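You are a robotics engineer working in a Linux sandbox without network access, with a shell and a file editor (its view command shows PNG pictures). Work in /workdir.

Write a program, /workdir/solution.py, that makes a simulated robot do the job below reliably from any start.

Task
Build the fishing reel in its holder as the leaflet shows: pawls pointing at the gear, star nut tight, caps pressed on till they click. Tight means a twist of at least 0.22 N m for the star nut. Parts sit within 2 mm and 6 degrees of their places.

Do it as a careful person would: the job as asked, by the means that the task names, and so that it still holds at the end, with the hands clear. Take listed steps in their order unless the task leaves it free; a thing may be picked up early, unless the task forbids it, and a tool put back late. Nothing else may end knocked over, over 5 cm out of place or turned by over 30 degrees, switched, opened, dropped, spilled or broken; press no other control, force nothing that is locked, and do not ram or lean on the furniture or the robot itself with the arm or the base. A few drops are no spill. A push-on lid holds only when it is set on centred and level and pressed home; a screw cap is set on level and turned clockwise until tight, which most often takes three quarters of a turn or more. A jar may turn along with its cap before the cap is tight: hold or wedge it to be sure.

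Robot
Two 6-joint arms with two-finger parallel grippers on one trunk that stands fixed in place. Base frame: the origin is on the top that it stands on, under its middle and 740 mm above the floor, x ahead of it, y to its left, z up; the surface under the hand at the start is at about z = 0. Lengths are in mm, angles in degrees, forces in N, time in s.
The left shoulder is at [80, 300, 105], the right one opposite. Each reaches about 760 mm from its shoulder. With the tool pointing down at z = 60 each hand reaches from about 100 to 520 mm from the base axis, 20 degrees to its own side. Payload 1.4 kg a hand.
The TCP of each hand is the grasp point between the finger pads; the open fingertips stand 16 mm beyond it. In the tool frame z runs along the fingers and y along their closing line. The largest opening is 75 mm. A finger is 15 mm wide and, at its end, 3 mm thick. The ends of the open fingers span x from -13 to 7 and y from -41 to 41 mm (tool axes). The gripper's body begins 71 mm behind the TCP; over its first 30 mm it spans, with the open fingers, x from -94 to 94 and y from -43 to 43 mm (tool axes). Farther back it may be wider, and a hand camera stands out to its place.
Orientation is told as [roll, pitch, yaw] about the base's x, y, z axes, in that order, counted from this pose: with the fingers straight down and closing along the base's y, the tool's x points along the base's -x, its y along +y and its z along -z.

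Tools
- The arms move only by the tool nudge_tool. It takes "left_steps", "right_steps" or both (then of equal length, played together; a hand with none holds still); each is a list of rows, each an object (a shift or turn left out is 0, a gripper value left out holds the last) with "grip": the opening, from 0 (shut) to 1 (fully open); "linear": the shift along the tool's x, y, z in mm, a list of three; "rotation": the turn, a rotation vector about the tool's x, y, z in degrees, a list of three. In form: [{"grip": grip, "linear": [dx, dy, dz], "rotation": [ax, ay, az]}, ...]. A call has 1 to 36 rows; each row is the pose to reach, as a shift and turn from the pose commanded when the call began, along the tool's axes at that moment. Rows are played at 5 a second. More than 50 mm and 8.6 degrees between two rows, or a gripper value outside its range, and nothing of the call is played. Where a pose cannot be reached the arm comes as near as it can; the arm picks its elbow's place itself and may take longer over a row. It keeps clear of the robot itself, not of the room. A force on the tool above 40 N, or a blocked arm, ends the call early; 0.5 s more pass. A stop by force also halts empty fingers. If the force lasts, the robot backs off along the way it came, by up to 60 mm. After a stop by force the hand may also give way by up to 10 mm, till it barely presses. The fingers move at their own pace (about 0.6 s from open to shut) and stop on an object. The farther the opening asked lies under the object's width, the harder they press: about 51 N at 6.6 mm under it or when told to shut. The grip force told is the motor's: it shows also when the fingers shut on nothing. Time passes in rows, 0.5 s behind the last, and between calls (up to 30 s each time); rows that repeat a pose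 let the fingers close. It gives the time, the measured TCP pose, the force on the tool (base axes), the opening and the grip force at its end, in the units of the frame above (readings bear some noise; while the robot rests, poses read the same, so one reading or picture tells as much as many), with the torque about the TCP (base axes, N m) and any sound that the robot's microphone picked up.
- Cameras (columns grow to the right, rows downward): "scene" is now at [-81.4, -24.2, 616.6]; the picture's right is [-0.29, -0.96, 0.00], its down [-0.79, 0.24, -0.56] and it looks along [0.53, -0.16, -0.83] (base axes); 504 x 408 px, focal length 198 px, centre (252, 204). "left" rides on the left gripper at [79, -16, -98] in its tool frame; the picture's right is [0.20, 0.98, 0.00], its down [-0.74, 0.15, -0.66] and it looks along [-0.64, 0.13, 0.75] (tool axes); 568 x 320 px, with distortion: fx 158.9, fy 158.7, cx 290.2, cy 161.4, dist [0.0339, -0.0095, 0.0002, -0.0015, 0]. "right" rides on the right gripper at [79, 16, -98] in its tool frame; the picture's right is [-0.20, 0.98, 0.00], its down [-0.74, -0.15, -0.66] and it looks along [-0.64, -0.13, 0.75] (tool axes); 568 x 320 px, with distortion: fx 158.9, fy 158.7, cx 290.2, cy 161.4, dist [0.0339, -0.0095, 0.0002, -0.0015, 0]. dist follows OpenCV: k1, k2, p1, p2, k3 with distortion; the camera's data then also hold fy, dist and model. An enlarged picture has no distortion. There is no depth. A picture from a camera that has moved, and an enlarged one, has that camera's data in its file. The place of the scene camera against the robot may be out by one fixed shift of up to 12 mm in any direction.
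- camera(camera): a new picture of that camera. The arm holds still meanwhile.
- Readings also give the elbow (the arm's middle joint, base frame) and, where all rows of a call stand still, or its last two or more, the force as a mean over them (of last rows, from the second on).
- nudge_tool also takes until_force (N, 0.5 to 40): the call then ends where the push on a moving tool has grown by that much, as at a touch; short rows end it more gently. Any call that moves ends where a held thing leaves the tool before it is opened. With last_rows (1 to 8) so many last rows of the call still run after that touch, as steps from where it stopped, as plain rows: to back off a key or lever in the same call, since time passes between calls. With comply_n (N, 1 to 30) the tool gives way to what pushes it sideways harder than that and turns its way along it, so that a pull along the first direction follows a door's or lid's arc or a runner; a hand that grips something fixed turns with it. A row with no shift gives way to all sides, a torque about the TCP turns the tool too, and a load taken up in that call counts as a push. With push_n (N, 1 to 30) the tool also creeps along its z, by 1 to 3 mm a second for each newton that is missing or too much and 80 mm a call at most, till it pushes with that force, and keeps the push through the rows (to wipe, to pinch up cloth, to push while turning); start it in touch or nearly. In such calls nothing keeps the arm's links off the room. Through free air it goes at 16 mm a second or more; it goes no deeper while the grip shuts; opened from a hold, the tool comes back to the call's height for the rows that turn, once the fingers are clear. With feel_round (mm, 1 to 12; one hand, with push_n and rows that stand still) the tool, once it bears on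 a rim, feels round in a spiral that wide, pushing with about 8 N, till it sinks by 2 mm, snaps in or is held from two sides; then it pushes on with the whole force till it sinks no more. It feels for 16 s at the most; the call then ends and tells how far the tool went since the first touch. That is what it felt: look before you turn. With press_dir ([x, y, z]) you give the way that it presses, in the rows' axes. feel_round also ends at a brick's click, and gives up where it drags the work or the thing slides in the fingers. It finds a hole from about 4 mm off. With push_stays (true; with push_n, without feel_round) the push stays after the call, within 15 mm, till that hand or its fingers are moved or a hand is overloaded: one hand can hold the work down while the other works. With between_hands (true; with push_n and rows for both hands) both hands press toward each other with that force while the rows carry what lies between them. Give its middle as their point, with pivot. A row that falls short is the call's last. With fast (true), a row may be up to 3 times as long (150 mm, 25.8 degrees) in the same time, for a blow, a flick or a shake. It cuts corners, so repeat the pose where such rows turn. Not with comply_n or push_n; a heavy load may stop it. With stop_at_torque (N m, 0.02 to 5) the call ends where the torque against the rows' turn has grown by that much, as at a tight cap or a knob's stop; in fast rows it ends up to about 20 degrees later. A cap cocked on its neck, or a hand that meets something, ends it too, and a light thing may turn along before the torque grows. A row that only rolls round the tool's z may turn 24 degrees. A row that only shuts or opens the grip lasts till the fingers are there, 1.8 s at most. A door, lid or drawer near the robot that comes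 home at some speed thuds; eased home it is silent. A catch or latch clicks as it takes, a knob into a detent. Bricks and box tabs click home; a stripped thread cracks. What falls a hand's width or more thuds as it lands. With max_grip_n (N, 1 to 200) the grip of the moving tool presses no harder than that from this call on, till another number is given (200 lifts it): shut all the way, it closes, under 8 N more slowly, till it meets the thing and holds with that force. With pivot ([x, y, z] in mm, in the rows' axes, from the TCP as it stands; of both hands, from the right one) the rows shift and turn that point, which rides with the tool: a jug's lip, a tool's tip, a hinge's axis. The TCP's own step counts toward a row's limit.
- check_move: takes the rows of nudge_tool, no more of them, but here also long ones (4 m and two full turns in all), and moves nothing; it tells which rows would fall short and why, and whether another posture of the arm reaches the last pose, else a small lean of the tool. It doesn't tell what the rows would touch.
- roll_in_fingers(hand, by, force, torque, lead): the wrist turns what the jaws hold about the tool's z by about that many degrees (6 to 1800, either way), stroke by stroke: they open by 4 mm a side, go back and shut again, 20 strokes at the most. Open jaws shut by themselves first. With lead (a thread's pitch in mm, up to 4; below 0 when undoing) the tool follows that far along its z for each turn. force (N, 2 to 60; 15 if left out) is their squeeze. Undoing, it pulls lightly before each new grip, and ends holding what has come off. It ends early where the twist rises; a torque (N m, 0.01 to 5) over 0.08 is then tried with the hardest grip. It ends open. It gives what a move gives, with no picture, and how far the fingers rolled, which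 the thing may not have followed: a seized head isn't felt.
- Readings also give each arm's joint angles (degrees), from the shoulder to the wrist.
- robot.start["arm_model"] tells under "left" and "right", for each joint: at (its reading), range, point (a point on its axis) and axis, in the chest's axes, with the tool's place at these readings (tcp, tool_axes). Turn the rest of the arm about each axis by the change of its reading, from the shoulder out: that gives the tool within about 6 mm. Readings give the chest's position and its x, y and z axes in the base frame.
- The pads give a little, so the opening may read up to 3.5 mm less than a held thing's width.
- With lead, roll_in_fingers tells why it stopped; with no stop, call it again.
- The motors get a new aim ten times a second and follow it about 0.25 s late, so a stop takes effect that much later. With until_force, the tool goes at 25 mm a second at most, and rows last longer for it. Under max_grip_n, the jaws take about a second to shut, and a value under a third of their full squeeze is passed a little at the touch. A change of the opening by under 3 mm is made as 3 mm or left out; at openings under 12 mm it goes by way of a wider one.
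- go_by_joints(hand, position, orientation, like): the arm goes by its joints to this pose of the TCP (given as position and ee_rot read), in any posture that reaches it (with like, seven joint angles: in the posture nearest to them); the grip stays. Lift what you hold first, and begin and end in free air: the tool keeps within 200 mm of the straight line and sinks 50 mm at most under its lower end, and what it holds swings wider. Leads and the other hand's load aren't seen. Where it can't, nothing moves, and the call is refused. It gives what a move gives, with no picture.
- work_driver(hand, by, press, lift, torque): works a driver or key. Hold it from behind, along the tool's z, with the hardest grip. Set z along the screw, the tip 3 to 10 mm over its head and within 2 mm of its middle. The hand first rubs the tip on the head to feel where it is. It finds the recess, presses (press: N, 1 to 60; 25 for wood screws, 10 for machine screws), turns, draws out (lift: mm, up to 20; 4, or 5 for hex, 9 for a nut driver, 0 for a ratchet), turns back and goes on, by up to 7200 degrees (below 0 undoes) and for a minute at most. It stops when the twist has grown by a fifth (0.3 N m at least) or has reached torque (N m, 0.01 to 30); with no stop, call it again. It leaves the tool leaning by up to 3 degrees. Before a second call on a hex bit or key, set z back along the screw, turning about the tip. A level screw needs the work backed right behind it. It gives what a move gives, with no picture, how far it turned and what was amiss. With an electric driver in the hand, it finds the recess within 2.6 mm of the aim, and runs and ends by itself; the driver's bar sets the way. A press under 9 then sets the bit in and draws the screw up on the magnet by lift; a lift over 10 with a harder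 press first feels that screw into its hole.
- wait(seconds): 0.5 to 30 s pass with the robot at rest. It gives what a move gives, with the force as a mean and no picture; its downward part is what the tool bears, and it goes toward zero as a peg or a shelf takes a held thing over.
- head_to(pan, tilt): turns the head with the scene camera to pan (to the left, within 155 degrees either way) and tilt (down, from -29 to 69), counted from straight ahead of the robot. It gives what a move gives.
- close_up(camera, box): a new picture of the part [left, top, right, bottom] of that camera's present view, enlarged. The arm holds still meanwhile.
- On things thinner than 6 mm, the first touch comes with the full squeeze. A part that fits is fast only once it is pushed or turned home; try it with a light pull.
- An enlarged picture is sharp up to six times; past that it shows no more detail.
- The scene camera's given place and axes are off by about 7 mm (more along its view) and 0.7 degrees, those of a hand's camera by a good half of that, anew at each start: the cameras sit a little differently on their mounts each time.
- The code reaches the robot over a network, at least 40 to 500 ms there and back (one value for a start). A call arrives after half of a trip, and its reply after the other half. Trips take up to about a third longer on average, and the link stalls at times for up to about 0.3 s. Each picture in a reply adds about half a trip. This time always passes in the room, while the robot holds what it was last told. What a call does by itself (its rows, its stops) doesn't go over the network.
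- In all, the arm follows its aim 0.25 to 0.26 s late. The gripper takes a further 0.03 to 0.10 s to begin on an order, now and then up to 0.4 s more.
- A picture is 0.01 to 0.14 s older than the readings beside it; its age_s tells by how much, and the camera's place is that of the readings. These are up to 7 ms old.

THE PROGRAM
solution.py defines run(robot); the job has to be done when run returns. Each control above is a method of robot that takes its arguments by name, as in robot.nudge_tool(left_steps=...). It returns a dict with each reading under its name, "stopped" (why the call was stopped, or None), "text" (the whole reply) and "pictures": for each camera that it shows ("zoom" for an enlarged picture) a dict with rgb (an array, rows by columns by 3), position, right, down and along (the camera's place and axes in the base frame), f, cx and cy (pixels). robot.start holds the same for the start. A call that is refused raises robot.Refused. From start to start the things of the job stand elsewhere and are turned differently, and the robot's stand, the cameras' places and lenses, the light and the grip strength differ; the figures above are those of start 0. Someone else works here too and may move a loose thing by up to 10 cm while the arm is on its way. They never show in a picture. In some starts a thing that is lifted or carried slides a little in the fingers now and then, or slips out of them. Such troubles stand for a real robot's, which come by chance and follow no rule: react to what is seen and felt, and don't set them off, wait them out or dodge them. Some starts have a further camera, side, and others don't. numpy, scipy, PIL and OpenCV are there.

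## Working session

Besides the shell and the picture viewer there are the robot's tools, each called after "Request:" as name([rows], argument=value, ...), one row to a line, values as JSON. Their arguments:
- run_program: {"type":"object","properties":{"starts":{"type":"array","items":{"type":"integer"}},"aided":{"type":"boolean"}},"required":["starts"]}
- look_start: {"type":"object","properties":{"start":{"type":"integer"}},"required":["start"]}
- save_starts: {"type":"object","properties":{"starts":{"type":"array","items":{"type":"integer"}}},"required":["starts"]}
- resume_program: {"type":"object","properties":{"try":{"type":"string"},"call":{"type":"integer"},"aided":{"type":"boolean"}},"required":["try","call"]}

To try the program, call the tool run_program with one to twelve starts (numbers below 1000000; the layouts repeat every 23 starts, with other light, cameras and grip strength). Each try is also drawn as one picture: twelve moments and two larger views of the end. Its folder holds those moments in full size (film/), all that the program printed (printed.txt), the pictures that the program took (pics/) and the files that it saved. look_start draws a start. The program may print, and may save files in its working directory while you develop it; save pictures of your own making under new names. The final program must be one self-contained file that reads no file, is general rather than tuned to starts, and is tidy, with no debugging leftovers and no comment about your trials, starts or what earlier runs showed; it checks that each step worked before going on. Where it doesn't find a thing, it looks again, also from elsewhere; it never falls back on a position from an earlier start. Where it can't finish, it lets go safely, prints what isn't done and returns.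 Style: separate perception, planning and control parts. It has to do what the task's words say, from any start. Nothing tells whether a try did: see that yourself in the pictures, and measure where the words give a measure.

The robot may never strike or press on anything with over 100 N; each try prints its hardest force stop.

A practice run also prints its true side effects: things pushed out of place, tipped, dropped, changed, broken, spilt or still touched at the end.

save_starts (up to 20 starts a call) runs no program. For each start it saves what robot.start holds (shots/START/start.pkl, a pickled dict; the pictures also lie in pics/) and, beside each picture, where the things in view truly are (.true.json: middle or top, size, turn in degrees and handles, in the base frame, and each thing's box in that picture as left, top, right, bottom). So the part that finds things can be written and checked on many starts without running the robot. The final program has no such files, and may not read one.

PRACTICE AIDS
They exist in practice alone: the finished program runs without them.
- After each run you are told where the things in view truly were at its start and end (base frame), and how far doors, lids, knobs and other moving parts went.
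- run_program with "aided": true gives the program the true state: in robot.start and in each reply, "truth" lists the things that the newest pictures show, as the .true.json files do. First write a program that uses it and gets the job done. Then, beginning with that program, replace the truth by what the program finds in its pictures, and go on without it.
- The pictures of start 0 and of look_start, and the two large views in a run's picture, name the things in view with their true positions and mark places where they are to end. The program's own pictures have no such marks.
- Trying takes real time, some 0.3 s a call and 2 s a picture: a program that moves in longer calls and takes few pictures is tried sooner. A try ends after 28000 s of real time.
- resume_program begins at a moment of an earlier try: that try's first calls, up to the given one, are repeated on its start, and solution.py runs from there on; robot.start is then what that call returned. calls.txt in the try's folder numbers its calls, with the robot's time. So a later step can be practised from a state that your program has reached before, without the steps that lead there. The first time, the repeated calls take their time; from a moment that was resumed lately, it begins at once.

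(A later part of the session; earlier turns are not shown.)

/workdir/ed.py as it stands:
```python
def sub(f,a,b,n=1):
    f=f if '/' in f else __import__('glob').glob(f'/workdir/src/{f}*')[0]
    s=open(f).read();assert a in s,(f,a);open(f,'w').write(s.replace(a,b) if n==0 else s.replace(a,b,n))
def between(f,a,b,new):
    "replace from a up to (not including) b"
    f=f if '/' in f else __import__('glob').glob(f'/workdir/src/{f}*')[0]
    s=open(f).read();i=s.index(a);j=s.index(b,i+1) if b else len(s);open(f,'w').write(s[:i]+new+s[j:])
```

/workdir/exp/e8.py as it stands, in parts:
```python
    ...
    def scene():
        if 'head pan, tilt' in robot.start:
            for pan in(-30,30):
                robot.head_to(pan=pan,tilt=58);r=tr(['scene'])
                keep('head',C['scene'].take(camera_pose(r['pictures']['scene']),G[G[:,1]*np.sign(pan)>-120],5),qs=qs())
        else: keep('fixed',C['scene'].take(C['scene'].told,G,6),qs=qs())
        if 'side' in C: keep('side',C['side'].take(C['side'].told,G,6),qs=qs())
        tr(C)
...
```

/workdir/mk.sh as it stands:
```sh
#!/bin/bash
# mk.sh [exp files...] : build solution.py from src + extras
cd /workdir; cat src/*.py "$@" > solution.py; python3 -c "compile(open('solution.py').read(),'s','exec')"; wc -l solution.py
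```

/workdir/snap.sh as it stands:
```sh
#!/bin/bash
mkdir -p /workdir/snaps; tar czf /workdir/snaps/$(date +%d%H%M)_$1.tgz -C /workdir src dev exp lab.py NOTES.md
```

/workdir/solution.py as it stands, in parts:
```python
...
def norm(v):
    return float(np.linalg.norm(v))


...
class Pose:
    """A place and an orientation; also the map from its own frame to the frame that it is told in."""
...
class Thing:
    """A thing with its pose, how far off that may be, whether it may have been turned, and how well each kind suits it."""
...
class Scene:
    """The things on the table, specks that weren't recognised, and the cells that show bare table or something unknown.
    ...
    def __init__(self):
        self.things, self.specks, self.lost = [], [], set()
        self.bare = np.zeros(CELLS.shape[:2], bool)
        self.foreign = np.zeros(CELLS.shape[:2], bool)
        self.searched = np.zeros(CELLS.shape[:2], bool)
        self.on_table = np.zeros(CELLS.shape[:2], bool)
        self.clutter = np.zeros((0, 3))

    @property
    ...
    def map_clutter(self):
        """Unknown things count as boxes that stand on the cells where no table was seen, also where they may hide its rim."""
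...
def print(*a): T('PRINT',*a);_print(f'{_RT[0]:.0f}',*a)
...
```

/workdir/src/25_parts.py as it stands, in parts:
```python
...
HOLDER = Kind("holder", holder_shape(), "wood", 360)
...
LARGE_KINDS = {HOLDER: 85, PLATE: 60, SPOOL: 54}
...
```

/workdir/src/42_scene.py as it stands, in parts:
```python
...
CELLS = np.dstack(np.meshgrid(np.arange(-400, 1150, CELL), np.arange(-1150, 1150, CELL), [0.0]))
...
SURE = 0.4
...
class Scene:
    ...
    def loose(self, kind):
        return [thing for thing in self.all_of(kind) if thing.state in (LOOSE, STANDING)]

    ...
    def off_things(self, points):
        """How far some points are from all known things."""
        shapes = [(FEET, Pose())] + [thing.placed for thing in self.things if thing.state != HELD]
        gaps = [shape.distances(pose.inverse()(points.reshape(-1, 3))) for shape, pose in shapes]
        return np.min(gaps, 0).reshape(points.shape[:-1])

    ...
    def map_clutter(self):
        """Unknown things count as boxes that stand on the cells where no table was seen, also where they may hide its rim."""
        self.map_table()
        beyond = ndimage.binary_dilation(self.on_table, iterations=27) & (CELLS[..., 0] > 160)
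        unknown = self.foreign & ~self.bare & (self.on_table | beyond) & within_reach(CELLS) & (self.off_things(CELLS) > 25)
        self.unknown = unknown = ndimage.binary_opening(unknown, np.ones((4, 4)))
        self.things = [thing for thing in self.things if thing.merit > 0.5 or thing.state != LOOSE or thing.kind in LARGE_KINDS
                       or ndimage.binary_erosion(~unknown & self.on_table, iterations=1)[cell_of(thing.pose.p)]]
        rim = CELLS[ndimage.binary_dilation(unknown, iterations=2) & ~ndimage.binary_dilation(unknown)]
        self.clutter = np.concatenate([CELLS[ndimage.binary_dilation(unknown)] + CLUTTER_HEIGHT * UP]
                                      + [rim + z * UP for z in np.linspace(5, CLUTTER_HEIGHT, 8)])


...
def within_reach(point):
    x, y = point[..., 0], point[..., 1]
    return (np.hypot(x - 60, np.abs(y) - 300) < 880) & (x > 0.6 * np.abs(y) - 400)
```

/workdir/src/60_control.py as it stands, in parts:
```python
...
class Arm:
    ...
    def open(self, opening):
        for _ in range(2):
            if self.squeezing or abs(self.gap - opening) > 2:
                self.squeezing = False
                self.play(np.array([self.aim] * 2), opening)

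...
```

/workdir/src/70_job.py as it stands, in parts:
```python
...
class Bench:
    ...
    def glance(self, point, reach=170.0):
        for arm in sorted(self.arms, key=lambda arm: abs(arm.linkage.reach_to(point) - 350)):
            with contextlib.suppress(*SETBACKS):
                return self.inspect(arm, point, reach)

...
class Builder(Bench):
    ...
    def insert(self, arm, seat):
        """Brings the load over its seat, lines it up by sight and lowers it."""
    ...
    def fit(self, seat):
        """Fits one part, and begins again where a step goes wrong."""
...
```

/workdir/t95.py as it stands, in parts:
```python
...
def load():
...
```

```bash
cd /workdir && sed -n 1,400p src/70_job.py
```

```text
# ======================================================================================================
# Control: the steps of the job
# ======================================================================================================

WORST_PLAN = 9.0
TABLE_DROP = 8.0
LIGHT_PUSH, FIRM_PUSH = 3.0, 27.0
SLIDING = (0.7, 0.3, 4.0), (0.7, 6.0, 4.0)
SEEKING = (0, 0), (0, 0), (1.3, 0), (-1.3, 0), (0, 1.3), (0, -1.3), (2.6, 0), (-2.6, 0)
FREE_TWIST, TIGHT_TWIST = 0.14, 0.42


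class Stuck(Exception):
    """The job can't go on."""


class Bench:
    """The robot at the table: looking, travelling, taking things up and setting them down."""

    def __init__(self, robot):
        self.robot = robot
        self.scene = Scene()
        self.arms = left, right = [Arm(robot, side) for side in SIDES]
        left.partner, right.partner = right, left
        self.overhead = Camera(robot, "scene")
        self.has_head = "head pan, tilt" in robot.start
        self.last_places, self.vain_searches, self.vain_looks = {}, [], []
        self.taken_from = None

    def room(self, arm, but=()):
        """The room that an arm has once the other is parked."""
        other = arm.partner.linkage
        return Room(self.scene, arm, other.bulk(other.station(*PARKED)), but)

    def go(self, arm, joints, opening=None):
        """Parks the other arm, and takes an arm to joint readings."""
        if not arm.partner.parked:
            self.park(arm.partner)
        self.travel(arm, joints, opening)

    def park(self, arm, station=PARKED):
        self.travel(arm, arm.linkage.station(*station), may_retreat=not arm.load)

    def travel(self, arm, joints, opening=None, may_retreat=False):
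        """Takes an arm to joint readings by a free way. Where there is none, it may first go back as it came."""
        room = Room(self.scene, arm, arm.partner.linkage.bulk(arm.partner.posture.read))
        load = (arm.load.kind.shape, arm.grasp.part) if arm.load else None
        if opening is not None and (opening < arm.gap or room.around_hand(arm.tool, opening) > 2):
            arm.open(opening)
        path = room.route(joints, arm.gap, load)
        if path is not None:
            arm.travel(path, 30.0 if load else 42.0)
            if opening is not None:
                arm.open(opening)
        elif may_retreat:
            arm.follow(arm.way_back)
            self.travel(arm, joints, opening)
        else:
            arm.posture.shun(joints)
            raise Trouble("no free way for the arm")

    def start(self):
        """Looks over the table with the arms as they stand and with the arms drawn aside."""
        calibrated = [arm.eye.calibrate() for arm in self.arms]
        self.survey()
        for arm, done in zip(self.arms, calibrated):
            if done:
                arm.eye.look_round(self.scene, flat(arm.tool.p) * [0.9, 0.7, 0], 250.0)
            arm.travel(way_out(Room(self.scene, arm, arm.partner.linkage.bulk(arm.partner.posture.read))))
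            arm.aim_known = False
            done = done or arm.eye.calibrate()
            arm.travel([arm.linkage.station(*PARKED)])
            if not (done or arm.eye.calibrate()):
                raise Stuck("the fingertips don't show in the hand's camera")
        self.survey()

    def find_holder(self):
        for _ in range(8):
            with contextlib.suppress(*SETBACKS):
                self.search(HOLDER)
                return self.confirm(self.handiest_arm(self.scene.one(HOLDER)), self.scene.one(HOLDER))
        raise Stuck("the holder doesn't show")

    def handiest_arm(self, thing):
        """The nearer arm, unless only the other one can take a thing."""
        def can_take(arm):
            return thing.kind in HOLDS and first_grasp(self.room(arm), thing) is not None

        arms = sorted(self.arms, key=lambda arm: arm.linkage.reach_to(thing.pose.p))
        return next(filter(can_take, arms), arms[0])

    def survey(self):
        cells = CELLS[::3, ::3].reshape(-1, 3)
        cells = cells[within_reach(cells)]
        cells = np.concatenate([cells, cells[(cells[:, 0] > 400) & (np.abs(cells[:, 1]) < 400)] + LEAFLET.shape.height * UP])
        blockers = [(MAST, Pose())] + [blocker for arm in self.arms for blocker in arm.posture.blockers()]
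        for pan in (-30, 30) if self.has_head else (0,):
            if self.has_head:
                self.robot.head_to(pan=pan, tilt=57)
                pose = camera_pose(self.robot.camera(camera="scene")["pictures"]["scene"])
                pictures = self.overhead.take(pose, cells[cells[:, 1] * np.sign(pan) > -200], 4.5)
            else:
                pictures = self.overhead.take(self.overhead.told, cells, 6.0)
            head = [] if self.has_head else [(HEAD, Pose())]
            self.scene.survey(View.stitched(pictures, camera_pose(pictures[0]), blockers + head))

    def inspect(self, arm, point, reach=70.0):
        """Goes to look at a place from near by, but not from where a look was in vain; returns the things seen there."""
        def staleness(eye):
            return sum(math.exp(-(norm(eye - old) / 60) ** 2) for old in self.vain_looks) / 2

        joints = viewpoint(self.room(arm), point, reach, staleness)
        if joints is None:
            raise Trouble("no place to look from")
        self.go(arm, joints, 50.0)
        return arm.eye.look_round(self.scene, flat(point), reach)

    def search(self, kind):
        """Looks for a loose thing of a kind till one is known for sure; after all looks the likeliest has to do."""
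        for _ in self.looks(kind):
            if any(thing.merit >= SURE for thing in self.scene.loose(kind)):
                return
            self.vain_looks += [arm.tool(arm.eye.mount.p) for arm in self.arms if not arm.parked]
        self.vain_searches.append(kind)
        if not self.scene.loose(kind) or self.vain_searches.count(kind) > 2:
            raise Stuck(f"no {kind.name} is to be seen")
        self.scene.loose(kind)[0].merits[kind] = SURE

    def looks(self, kind):
        """Looks where a kind was last, at what might be it, and all over the table; pauses after each look."""
        scene, last, visited = self.scene, self.last_places.pop(kind, None), []
        likeliest = last if last is not None else flat(scene.one(HOLDER).pose.p) if scene.one(HOLDER) else np.zeros(3)
        scene.specks = []

        def second_looks():
            specks = sorted(scene.specks, key=lambda speck: norm(speck - likeliest))
            suspects = [(thing, thing.middle) for thing in scene.might_be(kind)]
            for thing, point in suspects + [(None, speck) for speck in specks]:
                if all(norm(flat(point - place)) > 30 for place in visited):
                    visited.append(point)
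                    if thing:
                        thing.doubt()
                    yield self.glance(point, 70.0)

        if last is not None:
            self.glance(last)
        yield
        for _ in range(2):
            for reach in () if last is None else (110.0, 110.0):
                yield self.glance(last, reach)
            yield from second_looks()
            scene.searched[:] = False
            for station in (PARKED, ASIDE):
                for arm in self.arms:
                    with contextlib.suppress(Trouble):
                        self.park(arm, station)
                yield self.survey()
            yield from second_looks()
            if kind in scene.lost and kind not in LARGE_KINDS:
                yield self.look_on_top(kind)
            while (point := scene.least_searched(likeliest)) is not None:
                scene.searched |= np.linalg.norm(CELLS - point, axis=2) < 130
                yield self.glance(point)
                yield from second_looks()
            visited.clear()

    def look_on_top(self, kind):
        """Looks from two sides whether a part has fallen onto one of the large things."""
        bases = [thing for thing in self.scene.things if thing.kind in SHELVES and thing.state != FITTED]
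        for base, side in itertools.product(bases, (-45, 45)):
            arm = min(self.arms, key=lambda arm: arm.linkage.reach_to(base.pose.p))
            point = base.pose.p + side * heading(arm.linkage.direction_to(base.pose.p) + 90) + 60 * UP
            joints = steep_viewpoint(self.room(arm), point)
            if joints is not None:
                self.go(arm, joints, FULL_OPENING)
                arm.eye.look_on_top(self.scene, base, kind)

    def glance(self, point, reach=170.0):
        for arm in sorted(self.arms, key=lambda arm: abs(arm.linkage.reach_to(point) - 350)):
            with contextlib.suppress(*SETBACKS):
                return self.inspect(arm, point, reach)

    def confirm(self, arm, thing):
        """Goes to look at a thing from near by, and returns it as it is found there."""
        reach = 70.0 + thing.kind.shape.radius / 2
        looker = arm if viewpoint(self.room(arm), thing.middle, reach) is not None else arm.partner
        try:
            seen = self.inspect(looker, thing.middle, reach)
        except Trouble:
            thing.merits[thing.kind.upright] *= 0.9
            raise
        if looker is not arm:
            self.park(looker)
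        seen = [other for other in self.scene.loose(thing.kind) if other in seen and other.merit >= SURE]
        if not seen:
            self.forget(thing)
            raise Trouble(f"the {thing.kind.name} isn't where it was")
        thing = min(seen, key=lambda other: norm(other.pose.p - thing.pose.p))
        if thing.kind.upright in self.scene.lost and len(lies_of(thing.kind)) > 1:
            self.tell_lie(arm, thing)
        if thing.kind in HOLDS:
            arm.open(HOLDS[thing.kind][0].width + 12)
        return thing

    def tell_lie(self, arm, thing):
        """Looks from right above whether a thing stands upright, or how it lies."""
        joints = steep_viewpoint(self.room(arm), thing.middle)
        if joints is not None:
            self.go(arm, joints, 60.0)
            if view := arm.eye.view(thing.middle + (thing.kind.shape.radius + 8) * round_directions(8), 5.0):
                kind, fit = best_lie(view.moved(arm.tool), thing, self.scene.neighbours(thing))
                if fit.score > 0.25:
                    thing.kind, thing.pose = kind, Pose(flat(fit.pose.p) + thing.pose.p[2] * UP, rot_z(fit.pose.yaw))

    def sight(self, arm, thing, zoom=4.0, **options):
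        """Finds a known thing again from where the hand is."""
        view = arm.eye.view(thing.middle + min(thing.kind.shape.radius + 6, 60) * round_directions(8), zoom)
        others = self.scene.neighbours(thing) + ([arm.load.placed] if arm.load else [])
        return view and arm.eye.insist(view, thing, others, **options)

    def hidden(self, arm, thing):
        """The share of a thing that its neighbours hide from a hand's camera."""
        others = [other.placed for other in self.scene.near(thing.pose.p, 100, [thing])]
        return hidden_share(*thing.placed, arm.tool(arm.eye.mount.p), others)

    def pick(self, arm, thing, grasp):
        """Takes a thing up and finds how it sits in the fingers."""
        hold, shape = grasp.hold, thing.kind.shape
        zoom = 4.5 if shape.radius < 30 else 2.5
        above, target = hold.clearance(thing.kind), thing.pose @ grasp.part.inverse()
        near = min(above, 40.0) - 6

        def failure(reason):
            arm.posture.shun(arm.posture.nearest_joints(target)[0])
            return Trouble(f"the {thing.kind.name} {reason}")

        self.go(arm, arm.posture.nearest_joints(target.raised(above))[0], grasp.opening)
        for height, lower, play in ((above, near, 3.0), (near, 4.0, 1.0)):
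            if not self.sight(arm, thing, zoom, play=play) and (height == above or self.hidden(arm, thing) < 0.5):
                raise failure("isn't where it was")
            target = thing.pose @ grasp.part.inverse()
            if not arm.settle(target.raised(height), within=grasp.spare / 2, tries=2):
                raise failure("can't be reached this way")
            arm.slide(target.raised(lower))
        touched = hold.floor is not None and arm.touch_down(target.raised(hold.floor - hold.height))
        if touched:
            arm.posture.felt(lowest_point(hand_shape(round(arm.gap)), arm.tool), thing.pose.p[2] + hold.floor)
        if not touched or hold.height > hold.floor:
            arm.settle(target, within=1.0, tries=2)
        else:
            arm.relax()
        if not arm.close(hold):
            arm.open(grasp.opening)
            arm.slide(arm.tool.raised(above))
            raise failure("isn't between the fingers")
        part = arm.tool.inverse() @ thing.pose
        part = part.turned(turn_onto(part.axis, part.axis * [1, 0, 1]), part((0, 0, hold.height + 4)))
        grasp.part = part.shifted([0, -part((0, 0, hold.height + 4))[1], 0])
        arm.load, arm.grasp, thing.state, self.taken_from = thing, grasp, HELD, thing.pose.p
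        arm.slide(arm.tool.raised(12))
        doubt = 0.4 if touched else 0.9 if hold.floor is None else 3.0
        self.check_load(arm, (max(doubt, 1.5), 0.4, doubt), (0.7, 0.7, 5))

    def check_load(self, arm, shift=(0.3, 0.15, 0.15), turn=(0.3, 0.3, 1.0), view=None):
        """Looks how the load sits in the fingers now."""
        kind, grasp = arm.load.kind, arm.grasp
        view = view or self.grip_view(arm)
        others = [(other.kind.shape, arm.tool.inverse() @ other.pose) for other in self.scene.near(arm.tool.p, 50)]
        fit, slid = (arm.eye.held(view, kind, grasp.part, *doubt, others) for doubt in ((shift, turn), SLIDING))
        if slid.score > max(fit.score + 0.12, 0.3):
            grasp.part = slid.pose
        elif fit.score > 0.2:
            grasp.part = fit.pose
        arm.load.pose = arm.tool @ grasp.part

    def grip_view(self, arm):
        shape = arm.load.kind.shape
        return arm.eye.view(arm.tool([(0, 0, FINGERTIP)]), 4.0 if shape.radius < 30 else 2.0)

    def forget(self, thing):
        """Gives up the idea of where a thing is; it will be looked for around there first."""
        self.scene.things = [other for other in self.scene.things if other is not thing]
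        self.scene.lost.add(thing.kind.upright)
        self.last_places[thing.kind.upright] = flat(thing.pose.p)

    def begin_afresh(self):
        """Allows the poses and the looks again that were in vain."""
        self.vain_looks = []
        for arm in self.arms:
            arm.posture.shunned.clear()

    def put_aside(self, arm):
        """Sets the load down on some free place, or where it was taken from if that is better for it."""
        spots = free_spots(self.scene, arm.load, arm.linkage, arm.load.pose.p)
        spots.insert(0 if arm.load.kind is WASHER else len(spots), self.taken_from)
        for spot in spots:
            if settings_of(self.room(arm), arm.load.kind, arm.grasp, Pose(spot), 10, TABLE_DROP, turns=ALL_WAYS):
                return self.set_down(arm, Pose(spot), ALL_WAYS)
        if norm(flat(arm.load.pose.p - self.taken_from)) > 20:
            raise Stuck(f"there is no free place for the {arm.load.kind.name}")
        return self.put_under(arm)

    def put_under(self, arm):
        """Sets the load down on what is right under it."""
        arm.lower(arm.tool.raised(-arm.load.pose.p[2] - 3))
        arm.relax()
        thing = arm.load
        self.let_go(arm, LOOSE, thing.pose.p[2] + thing.kind.shape.height)
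        self.forget(thing)

    def carry_to(self, arm, thing, spots, suits=lambda pose: True):
        """Sets a thing down on the first of some spots where that can be done, turned so that it suits."""
        room = self.room(arm)
        if first_grasp(room, thing) is None:
            return False
        for spot in spots:
            turns = with_twins(thing.kind, [turn for turn in thing.kind.yaws(45) if suits(Pose(spot, rot_z(turn)))])
            plan = turns and plan_move(room, thing, Pose(spot), 10, 0, LONG_LEANS, turns)
            if plan:
                self.pick(arm, thing, plan[1])
                self.set_down(arm, Pose(spot), turns)
                return True
        return False

    def draw(self, arm, thing, least, most):
        """Draws a thing over the table, stroke by stroke, till its reach is within bounds; tells if there was a stroke."""
        def beyond():
            return max(least - arm.linkage.reach_to(thing.pose.p), arm.linkage.reach_to(thing.pose.p) - most)

        failed, longest = [], 25.0 if thing.kind in LYING_ROUNDS else 45.0
        for count in range(8):
            left, room = beyond(), self.room(arm, [thing])
            stroke = left > 0 and plan_stroke(room, thing, min(left + 20, longest), failed)
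            if not stroke:
                return count > 0
            if not self.drag(arm, thing, stroke):
                break
            if beyond() > left - 6:
                failed.append(stroke.style)
        return True

    def drag(self, arm, thing, stroke):
        """Makes a stroke on a thing; tells whether the thing is found again after it."""
        self.go(arm, arm.posture.nearest_joints(stroke.poses(thing)[0].raised(STROKE_CLEARANCE))[0], 0.0)
        for height in (14, 7):
            if not self.sight(arm, thing, 3.5):
                raise Trouble(f"the {thing.kind.name} isn't where it was")
            arm.settle(stroke.poses(thing)[0].raised(height), within=1.5, tries=2)
        for tool in stroke.poses(thing)[::2]:
            arm.slide(tool, 5.0, free=False, push=LIGHT_PUSH)
        arm.slide(arm.tool.raised(20), free=False)
        thing.pose, thing.unsure = thing.pose.shifted(0.6 * stroke.shift), 12.0
        return bool(self.sight(arm, thing, 3.0, yaw_play=15.0))

    def in_the_way(self, arm, thing):
        """The loose thing that most keeps a hand from taking or drawing a thing, or None."""
        near = self.scene.near(thing.pose.p, 260, [thing])
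        loose = [other for other in near if other.state == LOOSE and other.kind is not WASHER]
        grasp = first_grasp(self.room(arm, loose), thing)
        stroke = None if grasp else plan_stroke(self.room(arm, loose + [thing]), thing)
        tools = [thing.pose @ grasp.part.inverse()] if grasp else stroke.poses(thing) if stroke else []
        shapes = hand_shape(round(grasp.opening) if grasp else 0), camera_shape(arm.linkage.sign)

        def distance(other):
            points = other.pose(other.kind.shape.cloud)
            return min([FAR] + [shape.distances(tool.inverse()(points)).min() for tool in tools for shape in shapes])

        return min((other for other in loose if distance(other) < 25), key=distance, default=None)

    def make_handy(self, arm, thing, goal, suits=lambda pose: True, away_from=None, depth=0):
        """Takes one step toward having a thing where it suits: draws it along, carries it, or clears its neighbour away.

        Tells whether there was such a step.
        """
        def spots(reach):
            return free_spots(self.scene, thing, arm.linkage, goal, reach, away_from)[:6]

        reach = arm.linkage.reach_to(thing.pose.p)
        bounds = min(reach + 25, CRAMPED_REACH), max(reach - 25, SHORTEST_STROKE_REACH)
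        if (thing.kind is not PLATE and self.draw(arm, thing, 0.0, EASY_REACH) or self.carry_to(arm, thing, spots(320), suits)
                or reach > 590 and self.carry_to(arm, thing, spots(480))
                or first_grasp(self.room(arm), thing) is None and self.draw(arm, thing, *bounds)):
            return True
        blocker = self.in_the_way(arm, thing)
        if blocker is None or depth > 2:
            stroke = None if first_grasp(self.room(arm), thing) else plan_freeing(self.room(arm, [thing]), thing)
            if stroke and not self.drag(arm, thing, stroke):
                self.forget(thing)
            return bool(stroke)
        helper = self.handiest_arm(blocker)
        return self.make_handy(helper, self.confirm(helper, blocker), goal, away_from=thing.pose.p, depth=depth + 1)

    def stand_up(self, arm, thing, goal):
        """Takes one step toward having a tipped part upright: raises it by about a quarter turn, or lays it handy for that.

        Tells whether there was such a step.
        """
        room = self.room(arm)
        grasp = righting_grasp(room, thing)
```

```bash
cd /workdir && sed -n 60,250p src/45_hand_eye.py; sed -n 430,462p src/55_planning.py
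```

```text
    def effect_at(self, point):
        return np.hstack([self.linkage.twist(self.read + self.errors[:6], point), np.eye(6)[:, :3]])

    def unsure_at(self, point):
        effect = self.effect_at(point)[:2]
        return math.sqrt(np.linalg.eigvalsh(effect @ self.covariance @ effect.T)[-1])

    def felt(self, point, height):
        """Takes in that a point of the hand touches something at a known height."""
        effect = self.effect_at(point)[2]
        gain = self.covariance @ effect / (effect @ self.covariance @ effect + 0.3 ** 2)
        self.errors = self.errors + gain * (height - point[2])
        self.covariance = self.covariance - np.outer(gain, effect @ self.covariance)

    def blockers(self):
        """The arm, for views of other cameras."""
        return [(Shape(self.linkage.links(self.read + self.errors[:6])), Pose()), (hand_shape(round(self.gap)), self.tool),
                (camera_shape(self.linkage.sign), self.tool)]


class HandEye:
    """A hand's camera. Its views are told in the tool's frame."""

    def __init__(self, robot, posture):
        self.posture = posture
        self.camera = Camera(robot, posture.linkage.side)
        self.mount = posture.tool.inverse() @ self.camera.told

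    def view(self, points, zoom):
        """A view of some points of the base frame, or None if they are out of sight."""
        pictures = self.camera.take(self.posture.tool @ self.mount, points, zoom)
        if not pictures:
            return None
        return View.stitched(pictures, self.mount, [(hand_shape(round(self.posture.gap, 1)), Pose())])

    def calibrate(self):
        """Finds the camera's true place on the hand from the fingertips in its picture; tells if it could."""
        hand = hand_shape(round(self.posture.gap, 1))
        view = self.view(self.posture.tool([(x, y, z) for x, z in ((0, 25), (0, -25)) for y in (-55, 55)]), 3.0)
        view.blockers = []
        doubt = Doubt(spread(8, 0.4), about=self.mount.p)
        poses = [Pose(depth * self.mount.axis) for depth in range(-20, 21, 4)]
        coarse = view.shrunk(0.5)
        fits = [refine([coarse], hand, pose, Pose(), doubt)
                for pose in slide_search(coarse, hand, poses, 15, keep=5, in_plane=False)]
        if not fits:
            return False
        fit = refine([view], hand, max(fits, key=lambda fit: fit.score).pose, Pose(), doubt, widths=(2, 1.2, 1), spacing=3)
        if fit.score > 0.4:
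            self.mount = fit.pose.inverse() @ self.mount
        return fit.score > 0.4

    def follow(self, view, thing, others=(), least=0.3, play=None, yaw_play=3.0, finest=8.0, astray=False, shape=None):
        """Finds a known thing in a view, by its own shape or another, and returns its pose in the tool's frame or None.

        This corrects both the thing's place and the idea of where the hand is, which may have gone astray.
        """
        shape, posture = shape or thing.kind.shape, self.posture
        covariance = posture.covariance + astray * np.diag(STRAY ** 2)
        world = view.moved(posture.tool)
        middle, general, in_depth = sight_errors(world, shape, thing.pose, others)
        about, effect = thing.pose.inverse()(middle), posture.effect_at(middle)
        play = max(thing.unsure, 1.0) if play is None else play
        own = spread((play, play, 0.01), (0.01, 0.01, 40.0 if shape.marks and thing.turned else yaw_play))
        total = effect @ covariance @ effect.T + own + general
        reach = np.clip(2 + 3 * math.sqrt(np.linalg.eigvalsh(total[:3, :3])[-1]), 4, 30 if astray else 45)
        total += in_depth
        turns = np.arange(-2 * yaw_play, 2 * yaw_play + 1, 6.0) if thing.kind.period and yaw_play > 5 else [0.0]
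        ray, depths = unit(middle - world.pose.p), np.arange(-15, 16, 5.0) if astray else [0.0]
        poses = [thing.pose.turned(rot_z(turn)).shifted(depth * ray) for turn in turns for depth in depths]
        fit = locate(world, shape, poses, reach, Doubt(total, about), others, thing.pose, finest, thing.turned, not astray)
        off = np.concatenate([fit.pose(about) - middle, rotation_vector(fit.pose.R @ thing.pose.R.T)])
        pull = np.linalg.solve(total, off)
        if fit.score < least or fit.count < (70 if astray else 15) or off @ pull > 80 * fit.score ** 2:
            return None
        if reach > 10 and thing.kind not in LARGE_KINDS and painted_share(world, thing.kind, fit.pose) < 0.5:
            return None
        if thing.kind is HOLDER and fit.score > 0.5:
            posture.before_leap = None
        elif astray and thing.kind is not HOLDER:
            posture.before_leap = posture.before_leap or (posture.errors, covariance)
        seen_at = posture.tool.inverse() @ fit.pose
        gain = covariance @ effect.T @ np.linalg.inv(total)
        posture.errors = posture.errors - gain @ off
        posture.covariance = covariance - gain @ (total - np.linalg.inv(fit.information)) @ gain.T
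        moved = own @ pull
        thing.pose = thing.pose.turned(rot_z(moved[5]), middle).shifted(flat(moved))
        thing.unsure = min(thing.unsure, max(2.0, posture.unsure_at(thing.middle)))
        thing.turned &= shape is not thing.kind.shape
        return seen_at

    def insist(self, view, thing, others, least=0.3, **options):
        """Follows a thing. Before a poor fit is taken, a good one is looked for farther off, if the thing shows plainly."""
        large = thing.kind in LARGE_KINDS
        plain = large or angle_between(self.posture.tool(self.mount.p) - thing.middle, UP) < 78
        attempts = (GOOD_FIT, False, True), (GOOD_FIT, True, plain), (least, False, True), (FAIR_FIT, True, large)
        for bar, astray, allowed in attempts:
            if allowed and (seen_at := self.follow(view, thing, others, bar, astray=astray, **options)):
                return seen_at
        return None

    def look_round(self, scene, point, reach):
        """Brings the scene up to date around a point: finds the known things again, and notes new ones."""
        zoom = float(np.clip(norm(self.posture.tool(self.mount.p) - point) / reach, 2.5, 4.5))
        view = self.view([point + share * reach * way for way in round_directions(12) for share in (0.1, 0.6, 1)], zoom)
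        if view is None:
            return []
        self.clear_cells(scene, view, point, reach)
        world = view.moved(self.posture.tool)
        seen = [thing for thing in scene.near(point, reach) if thing.kind is not LEAFLET and thing.state != FITTED
                and len(world.outline(*thing.placed)[0]) > 6]
        poses = {}
        for thing in sorted(seen, key=lambda thing: (thing.kind not in LARGE_KINDS, -thing.merit)):
            others = [other.placed for other in scene.near(thing.pose.p, 120, [thing]) if other.unsure < 3]
            if thing.kind in (HOLDER, PLATE) and norm(flat(thing.pose.p - point)) < 40 and not scene.one(PLATE, FITTED):
                thing.pose = right_way_round(world, thing.kind, thing.pose, others)
            if thing.kind in LARGE_KINDS or thing.merit >= SURE:
                poses[thing] = self.follow(view, thing, others, FAIR_FIT if thing.kind in LARGE_KINDS else 0.5,
                                           yaw_play=85.0 if thing.kind is PAWL else 3.0, finest=4.0)
        confirmed = [thing for thing in poses if poses[thing]]
        finder = Finder(view.moved(self.posture.tool))
        finder.explain(FEET, Pose(), 8)
        for thing in scene.near(point, reach + 200):
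            if thing.kind is REST and any(washer not in confirmed for washer in scene.resting_washers):
                continue
            if thing in confirmed:
                finder.explain(thing.kind.shape, self.posture.tool @ poses[thing], 2)
            elif thing.state != LOOSE and thing.kind is not REST or thing.kind in LARGE_KINDS and thing not in seen:
                finder.explain(*thing.placed, 8)
        scene.drop_absent(finder, confirmed)
        for kind in LARGE_KINDS:
            known = scene.one(kind)
            missing = known is None or known in seen and known.state == LOOSE
            if known not in confirmed and (missing or known.merit < SURE):
                sighting = finder.large(kind, point, reach, scene.by_table)
                if sighting and sighting.merit > (0.3 if missing else known.merit):
                    confirmed.append(self.take_in(scene, sighting))
                    finder.explain(kind.shape, sighting.pose)
        for sighting in finder.small(scene.small_kinds, lambda place: norm(flat(place - point)) < reach + 20):
            confirmed.append(self.take_in(scene, sighting))
        scene.map_clutter()
        scene.note_specks(finder, 0.5)
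        return confirmed

    def look_on_top(self, scene, base, kind):
        """Notes a part of a kind that lies on a large thing, or on what is built on that."""
        view = self.view(base.middle + 95 * round_directions(12), 3.0)
        pile = [base] + [thing for thing in scene.near(base.pose.p, 90) if thing.state == FITTED]
        if view and self.insist(view, base, [thing.placed for thing in pile[1:]], 0.25, play=base.unsure):
            world, others = view.moved(self.posture.tool), [thing.placed for thing in pile]
            found = [find_on_top(world, kind, thing, others) for thing in pile if thing.kind in SHELVES]
            best = max(filter(None, found), key=lambda sighting: sighting.merit, default=None)
            if best and best.merit >= SURE:
                self.take_in(scene, best)

    def take_in(self, scene, sighting):
        return scene.take_in(sighting, math.hypot(2.0, self.posture.unsure_at(sighting.pose.p)), True)

    def clear_cells(self, scene, view, point, reach):
        colours = Finder(view.moved(self.posture.tool)).from_above(CELLS)
        near = np.hypot(*(CELLS - point)[..., :2].transpose(2, 0, 1)) < reach + 50
        scene.bare |= ndimage.binary_erosion(colours == TABLE, iterations=2) & near & scene.on_table

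    def seated(self, kind, place, rise, others):
        """Fits a thing that sits on a pin, at its place or somewhere above it."""
        shape, heights = kind.shape, np.arange(-2, rise + 1, 2.0)
        view = self.view([place.p + z * UP for z in (0, shape.height + rise)], 4.5 if shape.radius < 30 else 2.0)
        if view is None:
            return Fit(place, 0.0, 0.0)
        corners = np.concatenate([place.raised(z)(shape.corners) for z in (-2, rise)])
        view = view.moved(self.posture.tool).around(corners, 5, 5.0)
        doubt = Doubt(spread((0.6, 0.6, 2), (1, 1, 8)))
        turns = {NUT: (0, -15, 15, 30), PAWL: range(0, 360, 20)}.get(kind, (0,))
        poses = [place.raised(z).turned(rot_z(turn)) for z in heights for turn in turns]
        fits = [refine([view], shape, pose, pose, doubt, others, (4.0, 2.0, 1.2), 4.0) for pose in poses]
        best = max(fits, key=lambda fit: fit.score * math.sqrt(fit.count))
        if best.score < 0.5:
            best.score *= painted_share(view, kind, best.pose)
        return best

    def held(self, view, kind, expected, shift, turn, others):
        """Fits a thing between the fingers. Its doubt is told along the hand's way, the closing line and its own axis."""
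        way = unit(np.cross([0, 1, 0], expected.axis))
        axes = np.array([way, np.cross(expected.axis, way), expected.axis]).T
        about, own = expected.inverse()([0, 0, 10]), spread(shift, turn, axes)
        total = own + sight_errors(view, kind.shape, expected, others)[2]
        fit = locate(view, kind.shape, [expected], 2 + 2 * max(shift), Doubt(total, about), others, expected, 8.0)
        off = np.concatenate([fit.pose(about) - expected(about), rotation_vector(fit.pose.R @ expected.R.T)])
        moved = own @ np.linalg.solve(total, off)
        return Fit(expected.turned(rotation(moved[3:]), expected(about)).shifted(moved[:3]), fit.score, fit.count)
    grasps = [Grasp(SPANNER_HOLD, way, 0) for way in SPANNER_HOLD.ways]
    swings = [(free_swing(room, nut.pose @ grasp.part.inverse(), nut.pose.p, 62), grasp) for grasp in grasps]
    return max(swings, key=lambda swing: swing[0])


def viewpoint(room, point, distance, hidden=lambda eye: 0.0, offsets=SLANT_LOOKS, gap=50.0):
    """Joint angles from which the hand's camera looks down on a point from about some distance, or None.

    A function tells which share of what is to be seen is hidden from a camera's place.
    """
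    linkage = room.posture.linkage
    options = []
    for turn, lean, (back, height) in itertools.product((0, -25, 25, -50, 50, -80, 80, -110, 110), (5, 20, 35, 50), offsets):
        direction = linkage.direction_to(point) + turn
        tool = Pose(point - back * heading(direction) + height * UP, tool_axes(direction, lean))
        cost = room.effort(tool) + lean / 25 + abs(math.hypot(back, height) - distance) / 30
        options.append((cost + (8 * hidden(tool(lens_of(linkage.sign))) if cost < math.inf else 0), tool))
    for cost, tool in sorted(options, key=lambda option: option[0]):
        joints = room.posture.nearest_joints(tool)[0]
        if cost == math.inf:
            break
        free = min(room.around_hand(tool, gap), room.around_arm(joints), 12 + room.off_robot(joints, gap))
        if free > 22 and room.admits(tool, gap):
            return joints
    return None


def steep_viewpoint(room, point):
    return viewpoint(room, point, 60.0, lambda eye: angle_between(eye - point, UP) / 60, STEEP_LOOKS)


def with_twins(kind, turns):
    """Some turns of a kind, with all those after which it looks the same."""
```

```bash
cd /workdir && grep -n "GOOD_FIT\b.*=\|FAIR_FIT.*=" src/*.py | head -3; sed -n 1,19p src/55_planning.py; cat > /tmp/m.py <<'E'
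import pickle,numpy as np,cv2,sys
sys.path.insert(0,'runs/052_start232')
import importlib.util,os
os.makedirs('/tmp/w',exist_ok=True);os.chdir('/tmp/w')
class U(pickle.Unpickler):
    def find_class(s,m,n):
        try: return super().find_class(m,n)
        except Exception: return type(n,(),{})
ims=[]
for k in (0,5,6):
    st=U(open(f'/workdir/runs/052_start232/state{k}.pkl','rb')).load()
    bare,foreign,searched=st['maps']
    im=np.zeros(bare.shape+(3,),'u1');im[bare]=(90,90,90);im[foreign&~bare]=(0,0,255)
    cv2.circle(im,(int((255+400)/10),int((-396+1150)/10)),1,(0,255,0),-1)
    ims.append(cv2.resize(im[::-1][30:200,10:130],None,fx=4,fy=4,interpolation=0))
cv2.imwrite('/workdir/v/a.png',np.hstack(ims))
E
python3 /tmp/m.py; ls runs/052_start232/pics | head -5
```

```text
src/45_hand_eye.py:9:FAIR_FIT, GOOD_FIT = 0.35, 0.4

# ======================================================================================================
# Planning: how each part is held, where it goes, and how the arm gets there
# ======================================================================================================

PARKED, ASIDE = (100, 300, 215, 26), (0, 200, 205, 26)
OFF_FEET, OFF_MAST, OFF_SHOULDER, OFF_OTHER_ARM = 8.0, 10.0, 14.0, 26.0
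STROKE_CLEARANCE = 22.0
CRAMPED_REACH, SHORTEST_STROKE_REACH, EASY_REACH = 200.0, 450.0, 640.0
UPRIGHT_LEANS = (10, 17, 3, 24, -8)
LEANS = UPRIGHT_LEANS + (31, 38, 44)
LONG_LEANS = LEANS + (47, *range(50, 71, 2), -16, -24, -32)
RIGHTING_LEANS = (-34, -28, -22, 35, 41, 47)
DRAWN = (PAWL, GEAR, BEARING, PRESSURE_PLATE, SLEEVE, NUT, SPINDLE_CAP, HANDLE, HANDLE_CAP)
SLANT_LOOKS = (35, 75), (55, 110), (85, 145), (130, 150), (190, 170), (260, 200)
STEEP_LOOKS = (-35, 55), (-45, 85), (-10, 60), (20, 75)
ALL_WAYS = tuple(range(0, 360, 15))


000_left.json
000_left.png
000_right.json
000_right.png
000_scene.json
```

View /workdir/v/a.png

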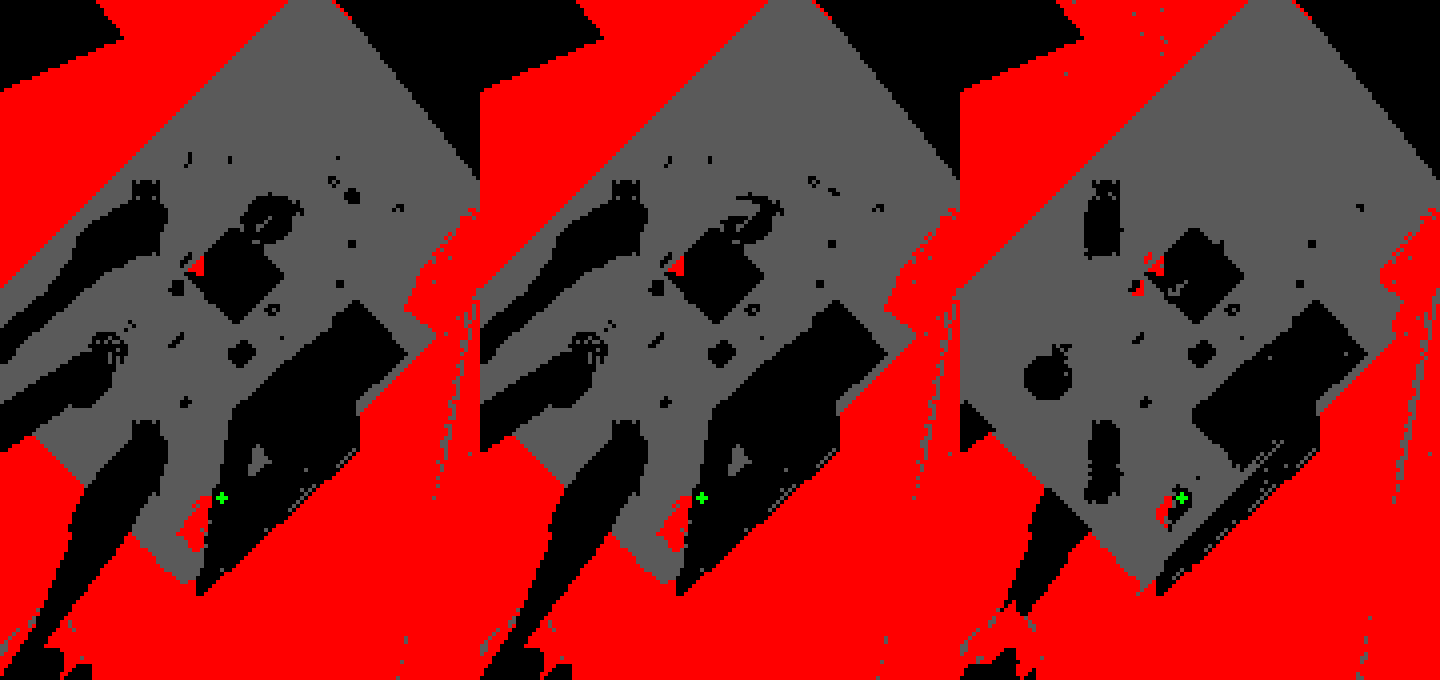

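```bash
cd /workdir && cat mk_all.sh && python3 - <<'E'
from ed import *
sub('45','''        if thing.kind is HOLDER and fit.score > 0.5:
''','''        if thing.kind in LARGE_KINDS and fit.score > 0.5 and fit.count > 100:
            thing.merits[thing.kind.upright] = max(thing.merit, SURE)
        if thing.kind is HOLDER and fit.score > 0.5:
''')
sub('70','''        if last is not None:
            self.glance(last)
        yield
        for _ in range(2):
''','''        if last is not None:
            self.glance(last)
        yield
        for _ in range(2):
            for thing in scene.loose(kind) if kind in LARGE_KINDS else ():
                yield self.glance(thing.middle, 110.0)
''')
sub('42','''        self.unknown = unknown = ndimage.binary_opening(unknown, np.ones((4, 4)))
''','''        unknown = ndimage.binary_opening(self.foreign & unclear & (self.on_table | beyond), np.ones((4, 4)))
        self.foreign |= ndimage.binary_dilation(unknown & self.on_table, iterations=10, mask=unclear & self.on_table)
        self.unknown = unknown = ndimage.binary_opening(self.foreign & unclear & (self.on_table | beyond), np.ones((4, 4)))
''')
sub('42','''        unknown = self.foreign & ~self.bare & (self.on_table | beyond) & within_reach(CELLS) & (self.off_things(CELLS) > 25)
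''','''        unclear = ~self.bare & within_reach(CELLS) & (self.off_things(CELLS) > 25)
''')
sub('42','''        unclear = ~self.bare & within_reach(CELLS) & (self.off_things(CELLS) > 25)
        unknown = ndimage.binary_opening(self.foreign & unclear & (self.on_table | beyond), np.ones((4, 4)))
        self.foreign |= ndimage.binary_dilation(unknown & self.on_table, iterations=10, mask=unclear & self.on_table)
        self.unknown = unknown = ndimage.binary_opening(self.foreign & unclear & (self.on_table | beyond), np.ones((4, 4)))
''','''        unclear = ~self.bare & (self.on_table | beyond) & within_reach(CELLS) & (self.off_things(CELLS) > 25)
        shown = ndimage.binary_opening(self.foreign & unclear, np.ones((4, 4)))
        self.foreign |= ndimage.binary_dilation(shown & self.on_table, iterations=10, mask=unclear & self.on_table)
        self.unknown = unknown = ndimage.binary_opening(self.foreign & unclear, np.ones((4, 4)))
''')
sub('42','''"""Unknown things count as boxes that stand on the cells where no table was seen, also where they may hide its rim."""''','''"""Unknown things count as boxes that stand on the cells where no table was seen.

        They may hide the table's rim, and may go on where something else hides them.
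        """''')
E
grep -n "def map_clutter" -A22 src/42_scene.py; ls dev exp; grep -n "LARGE_KINDS =" src/*.py
```

```text
#!/bin/bash
export OMP_NUM_THREADS=1 OPENBLAS_NUM_THREADS=1
echo "$@" | tr ' ' '\n' | xargs -P2 -n1 python3 mock.py > v/mock_all.txt 2>&1
179:    def map_clutter(self):
180-        """Unknown things count as boxes that stand on the cells where no table was seen.
181-
182-        They may hide the table's rim, and may go on where something else hides them.
183-        """
184-        self.map_table()
185-        beyond = ndimage.binary_dilation(self.on_table, iterations=27) & (CELLS[..., 0] > 160)
186-        unclear = ~self.bare & (self.on_table | beyond) & within_reach(CELLS) & (self.off_things(CELLS) > 25)
187-        shown = ndimage.binary_opening(self.foreign & unclear, np.ones((4, 4)))
188-        self.foreign |= ndimage.binary_dilation(shown & self.on_table, iterations=10, mask=unclear & self.on_table)
189-        self.unknown = unknown = ndimage.binary_opening(self.foreign & unclear, np.ones((4, 4)))
190-        self.things = [thing for thing in self.things if thing.merit > 0.5 or thing.state != LOOSE or thing.kind in LARGE_KINDS
191-                       or ndimage.binary_erosion(~unknown & self.on_table, iterations=1)[cell_of(thing.pose.p)]]
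192-        rim = CELLS[ndimage.binary_dilation(unknown, iterations=2) & ~ndimage.binary_dilation(unknown)]
193-        self.clutter = np.concatenate([CELLS[ndimage.binary_dilation(unknown)] + CLUTTER_HEIGHT * UP]
194-                                      + [rim + z * UP for z in np.linspace(5, CLUTTER_HEIGHT, 8)])
195-
196-
197-def cell_of(points):
198-    index = np.round((np.asarray(points)[..., :2] - CELLS[0, 0, :2]) / CELL).astype(int)
199-    index = np.clip(index, 0, np.array(CELLS.shape[1::-1]) - 1)
200-    return index[..., 1], index[..., 0]
201-
dev:
base0.py
kin0.py
old_parts.py
resume.py
trace.py
x0.py

exp:
body.py
drop.py
e1.py
e10.py
e11.py
e12.py
e13.py
e2.py
e3.py
e4.py
e5.py
e6.py
e7.py
e8.py
e9.py
far.py
foot.py
foot2.py
grid.py
inject.py
one.py
one_lost.py
probe.py
survey.py
tip.py
src/25_parts.py:213:LARGE_KINDS = {HOLDER: 85, PLATE: 60, SPOOL: 54}
```

```bash
cd /workdir && python3 - <<'E'
from ed import *
sub('42','''        shown = ndimage.binary_opening(self.foreign & unclear, np.ones((4, 4)))
        self.foreign |= ndimage.binary_dilation(shown & self.on_table, iterations=10, mask=unclear & self.on_table)
        self.unknown = unknown = ndimage.binary_opening(self.foreign & unclear, np.ones((4, 4)))
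''','''        shown = ndimage.binary_opening(self.foreign & unclear, np.ones((4, 4))) | self.foreign & unclear & self.unknown
        hidden = ndimage.binary_dilation(shown & self.on_table, iterations=10, mask=unclear & self.on_table)
        self.unknown = unknown = ndimage.binary_opening(shown | hidden, np.ones((4, 4)))
''')
sub('42','''        self.on_table = np.zeros(CELLS.shape[:2], bool)
''','''        self.on_table = np.zeros(CELLS.shape[:2], bool)
        self.unknown = np.zeros(CELLS.shape[:2], bool)
''')
E
./mk.sh; cat > /tmp/m.py <<'E'
import pickle,numpy as np,cv2,sys,glob
sys.path.insert(0,'/workdir')
import solution as S
from scipy import ndimage
class U(pickle.Unpickler):
    def find_class(s,m,n):
        if hasattr(S,n) and n in('Pose',): return getattr(S,n)
        try: return super().find_class(m,n)
        except Exception: return type(n,(),{})
kinds={k.name:k for k in vars(S).values() if isinstance(k,S.Kind)}
ims=[]
for f in sorted(glob.glob('/workdir/runs/05[02]_*/state0.pkl')+glob.glob('/workdir/runs/049_*/state0.pkl')):
    st=U(open(f,'rb')).load();sc=S.Scene()
    sc.bare,sc.foreign,sc.searched=st['maps']
    for n,p,R,state,m,u in st['things']:
        if n in kinds:
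            t=S.Thing(kinds[n],S.Pose(p,R));t.state=state;sc.things.append(t)
    sc.map_clutter()
    beyond = ndimage.binary_dilation(sc.on_table, iterations=27) & (S.CELLS[..., 0] > 160)
    old=ndimage.binary_opening(sc.foreign & ~sc.bare & (sc.on_table | beyond) & S.within_reach(S.CELLS) & (sc.off_things(S.CELLS) > 25),np.ones((4,4)))
    new=sc.unknown&~old
    d=lambda m,p: np.linalg.norm(S.CELLS[m][:,:2]-p[:2],axis=1).min() if m.any() else 999
    near=[(t.kind.name,int(d(old,t.pose.p)),int(d(new,t.pose.p))) for t in sc.things if d(new,t.pose.p)<min(130,d(old,t.pose.p)-10)]
    print(f.split('/')[-2],old.sum(),new.sum(),S.CELLS[new].mean(0)[:2].astype(int) if new.any() else '',near)
E
python3 /tmp/m.py
```

```text
3394 solution.py
049_start207 2515 0  []
049_start208 4144 0  []
049_start210 4266 0  []
049_start212 2072 0  []
049_start213 4531 0  []
049_start215 4697 0  []
049_start216 1895 0  []
049_start218 2347 16 [815 115] []
049_start219 1447 25 [812 182] [('bearing', 136, 114)]
049_start221 2202 0  []
049_start223 5380 447 [ 615 -398] []
049_start228 4204 0  []
050_start211 2135 0  []
050_start214 2187 20 [810 125] []
050_start217 1362 0  []
050_start220 1280 0  []
050_start222 2198 0  []
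050_start224 2441 0  []
050_start225 1834 0  []
050_start226 2420 54 [828 205] []
050_start227 2295 0  []
050_start229 4036 0  []
050_start230 1248 0  []
052_start231 4159 0  []
052_start232 2438 86 [ 246 -440] []
052_start233 4244 0  []
052_start235 1659 0  []
052_start236 4665 0  []
052_start237 2194 32 [810 115] []
052_start238 4108 0  []
052_start239 2032 0  []
052_start243 1677 56 [ 408 -387] []
052_start244 1835 0  []
052_start247 2796 0  []
052_start249 2032 0  []
```

```bash
cd /workdir && time timeout 400 ./mk_all.sh 2 0; tail -n 8 v/mock_all.txt | cut -c1-200; ./snap.sh ctx20a; ./mk.sh; python3 -m pyflakes solution.py 2>&1 | head; awk 'length>128' solution.py | wc -l; grep -n "open(\|pickle\|truth\|TRUTH" solution.py | grep -v "arm.open\|def open\|self.open" | head
```

```text
0 OK holder r [611, 352] grips 11 down spool sleev spind handl hi ['cork washer31']  cpu 51
2 OK holder r [263, 515] grips 13 down pawl spool beari hi []  cpu 59
3394 solution.py
python3.13: No module named pyflakes
0
real	0m59.410s
user	1m50.154s
sys	0m0.222s
```

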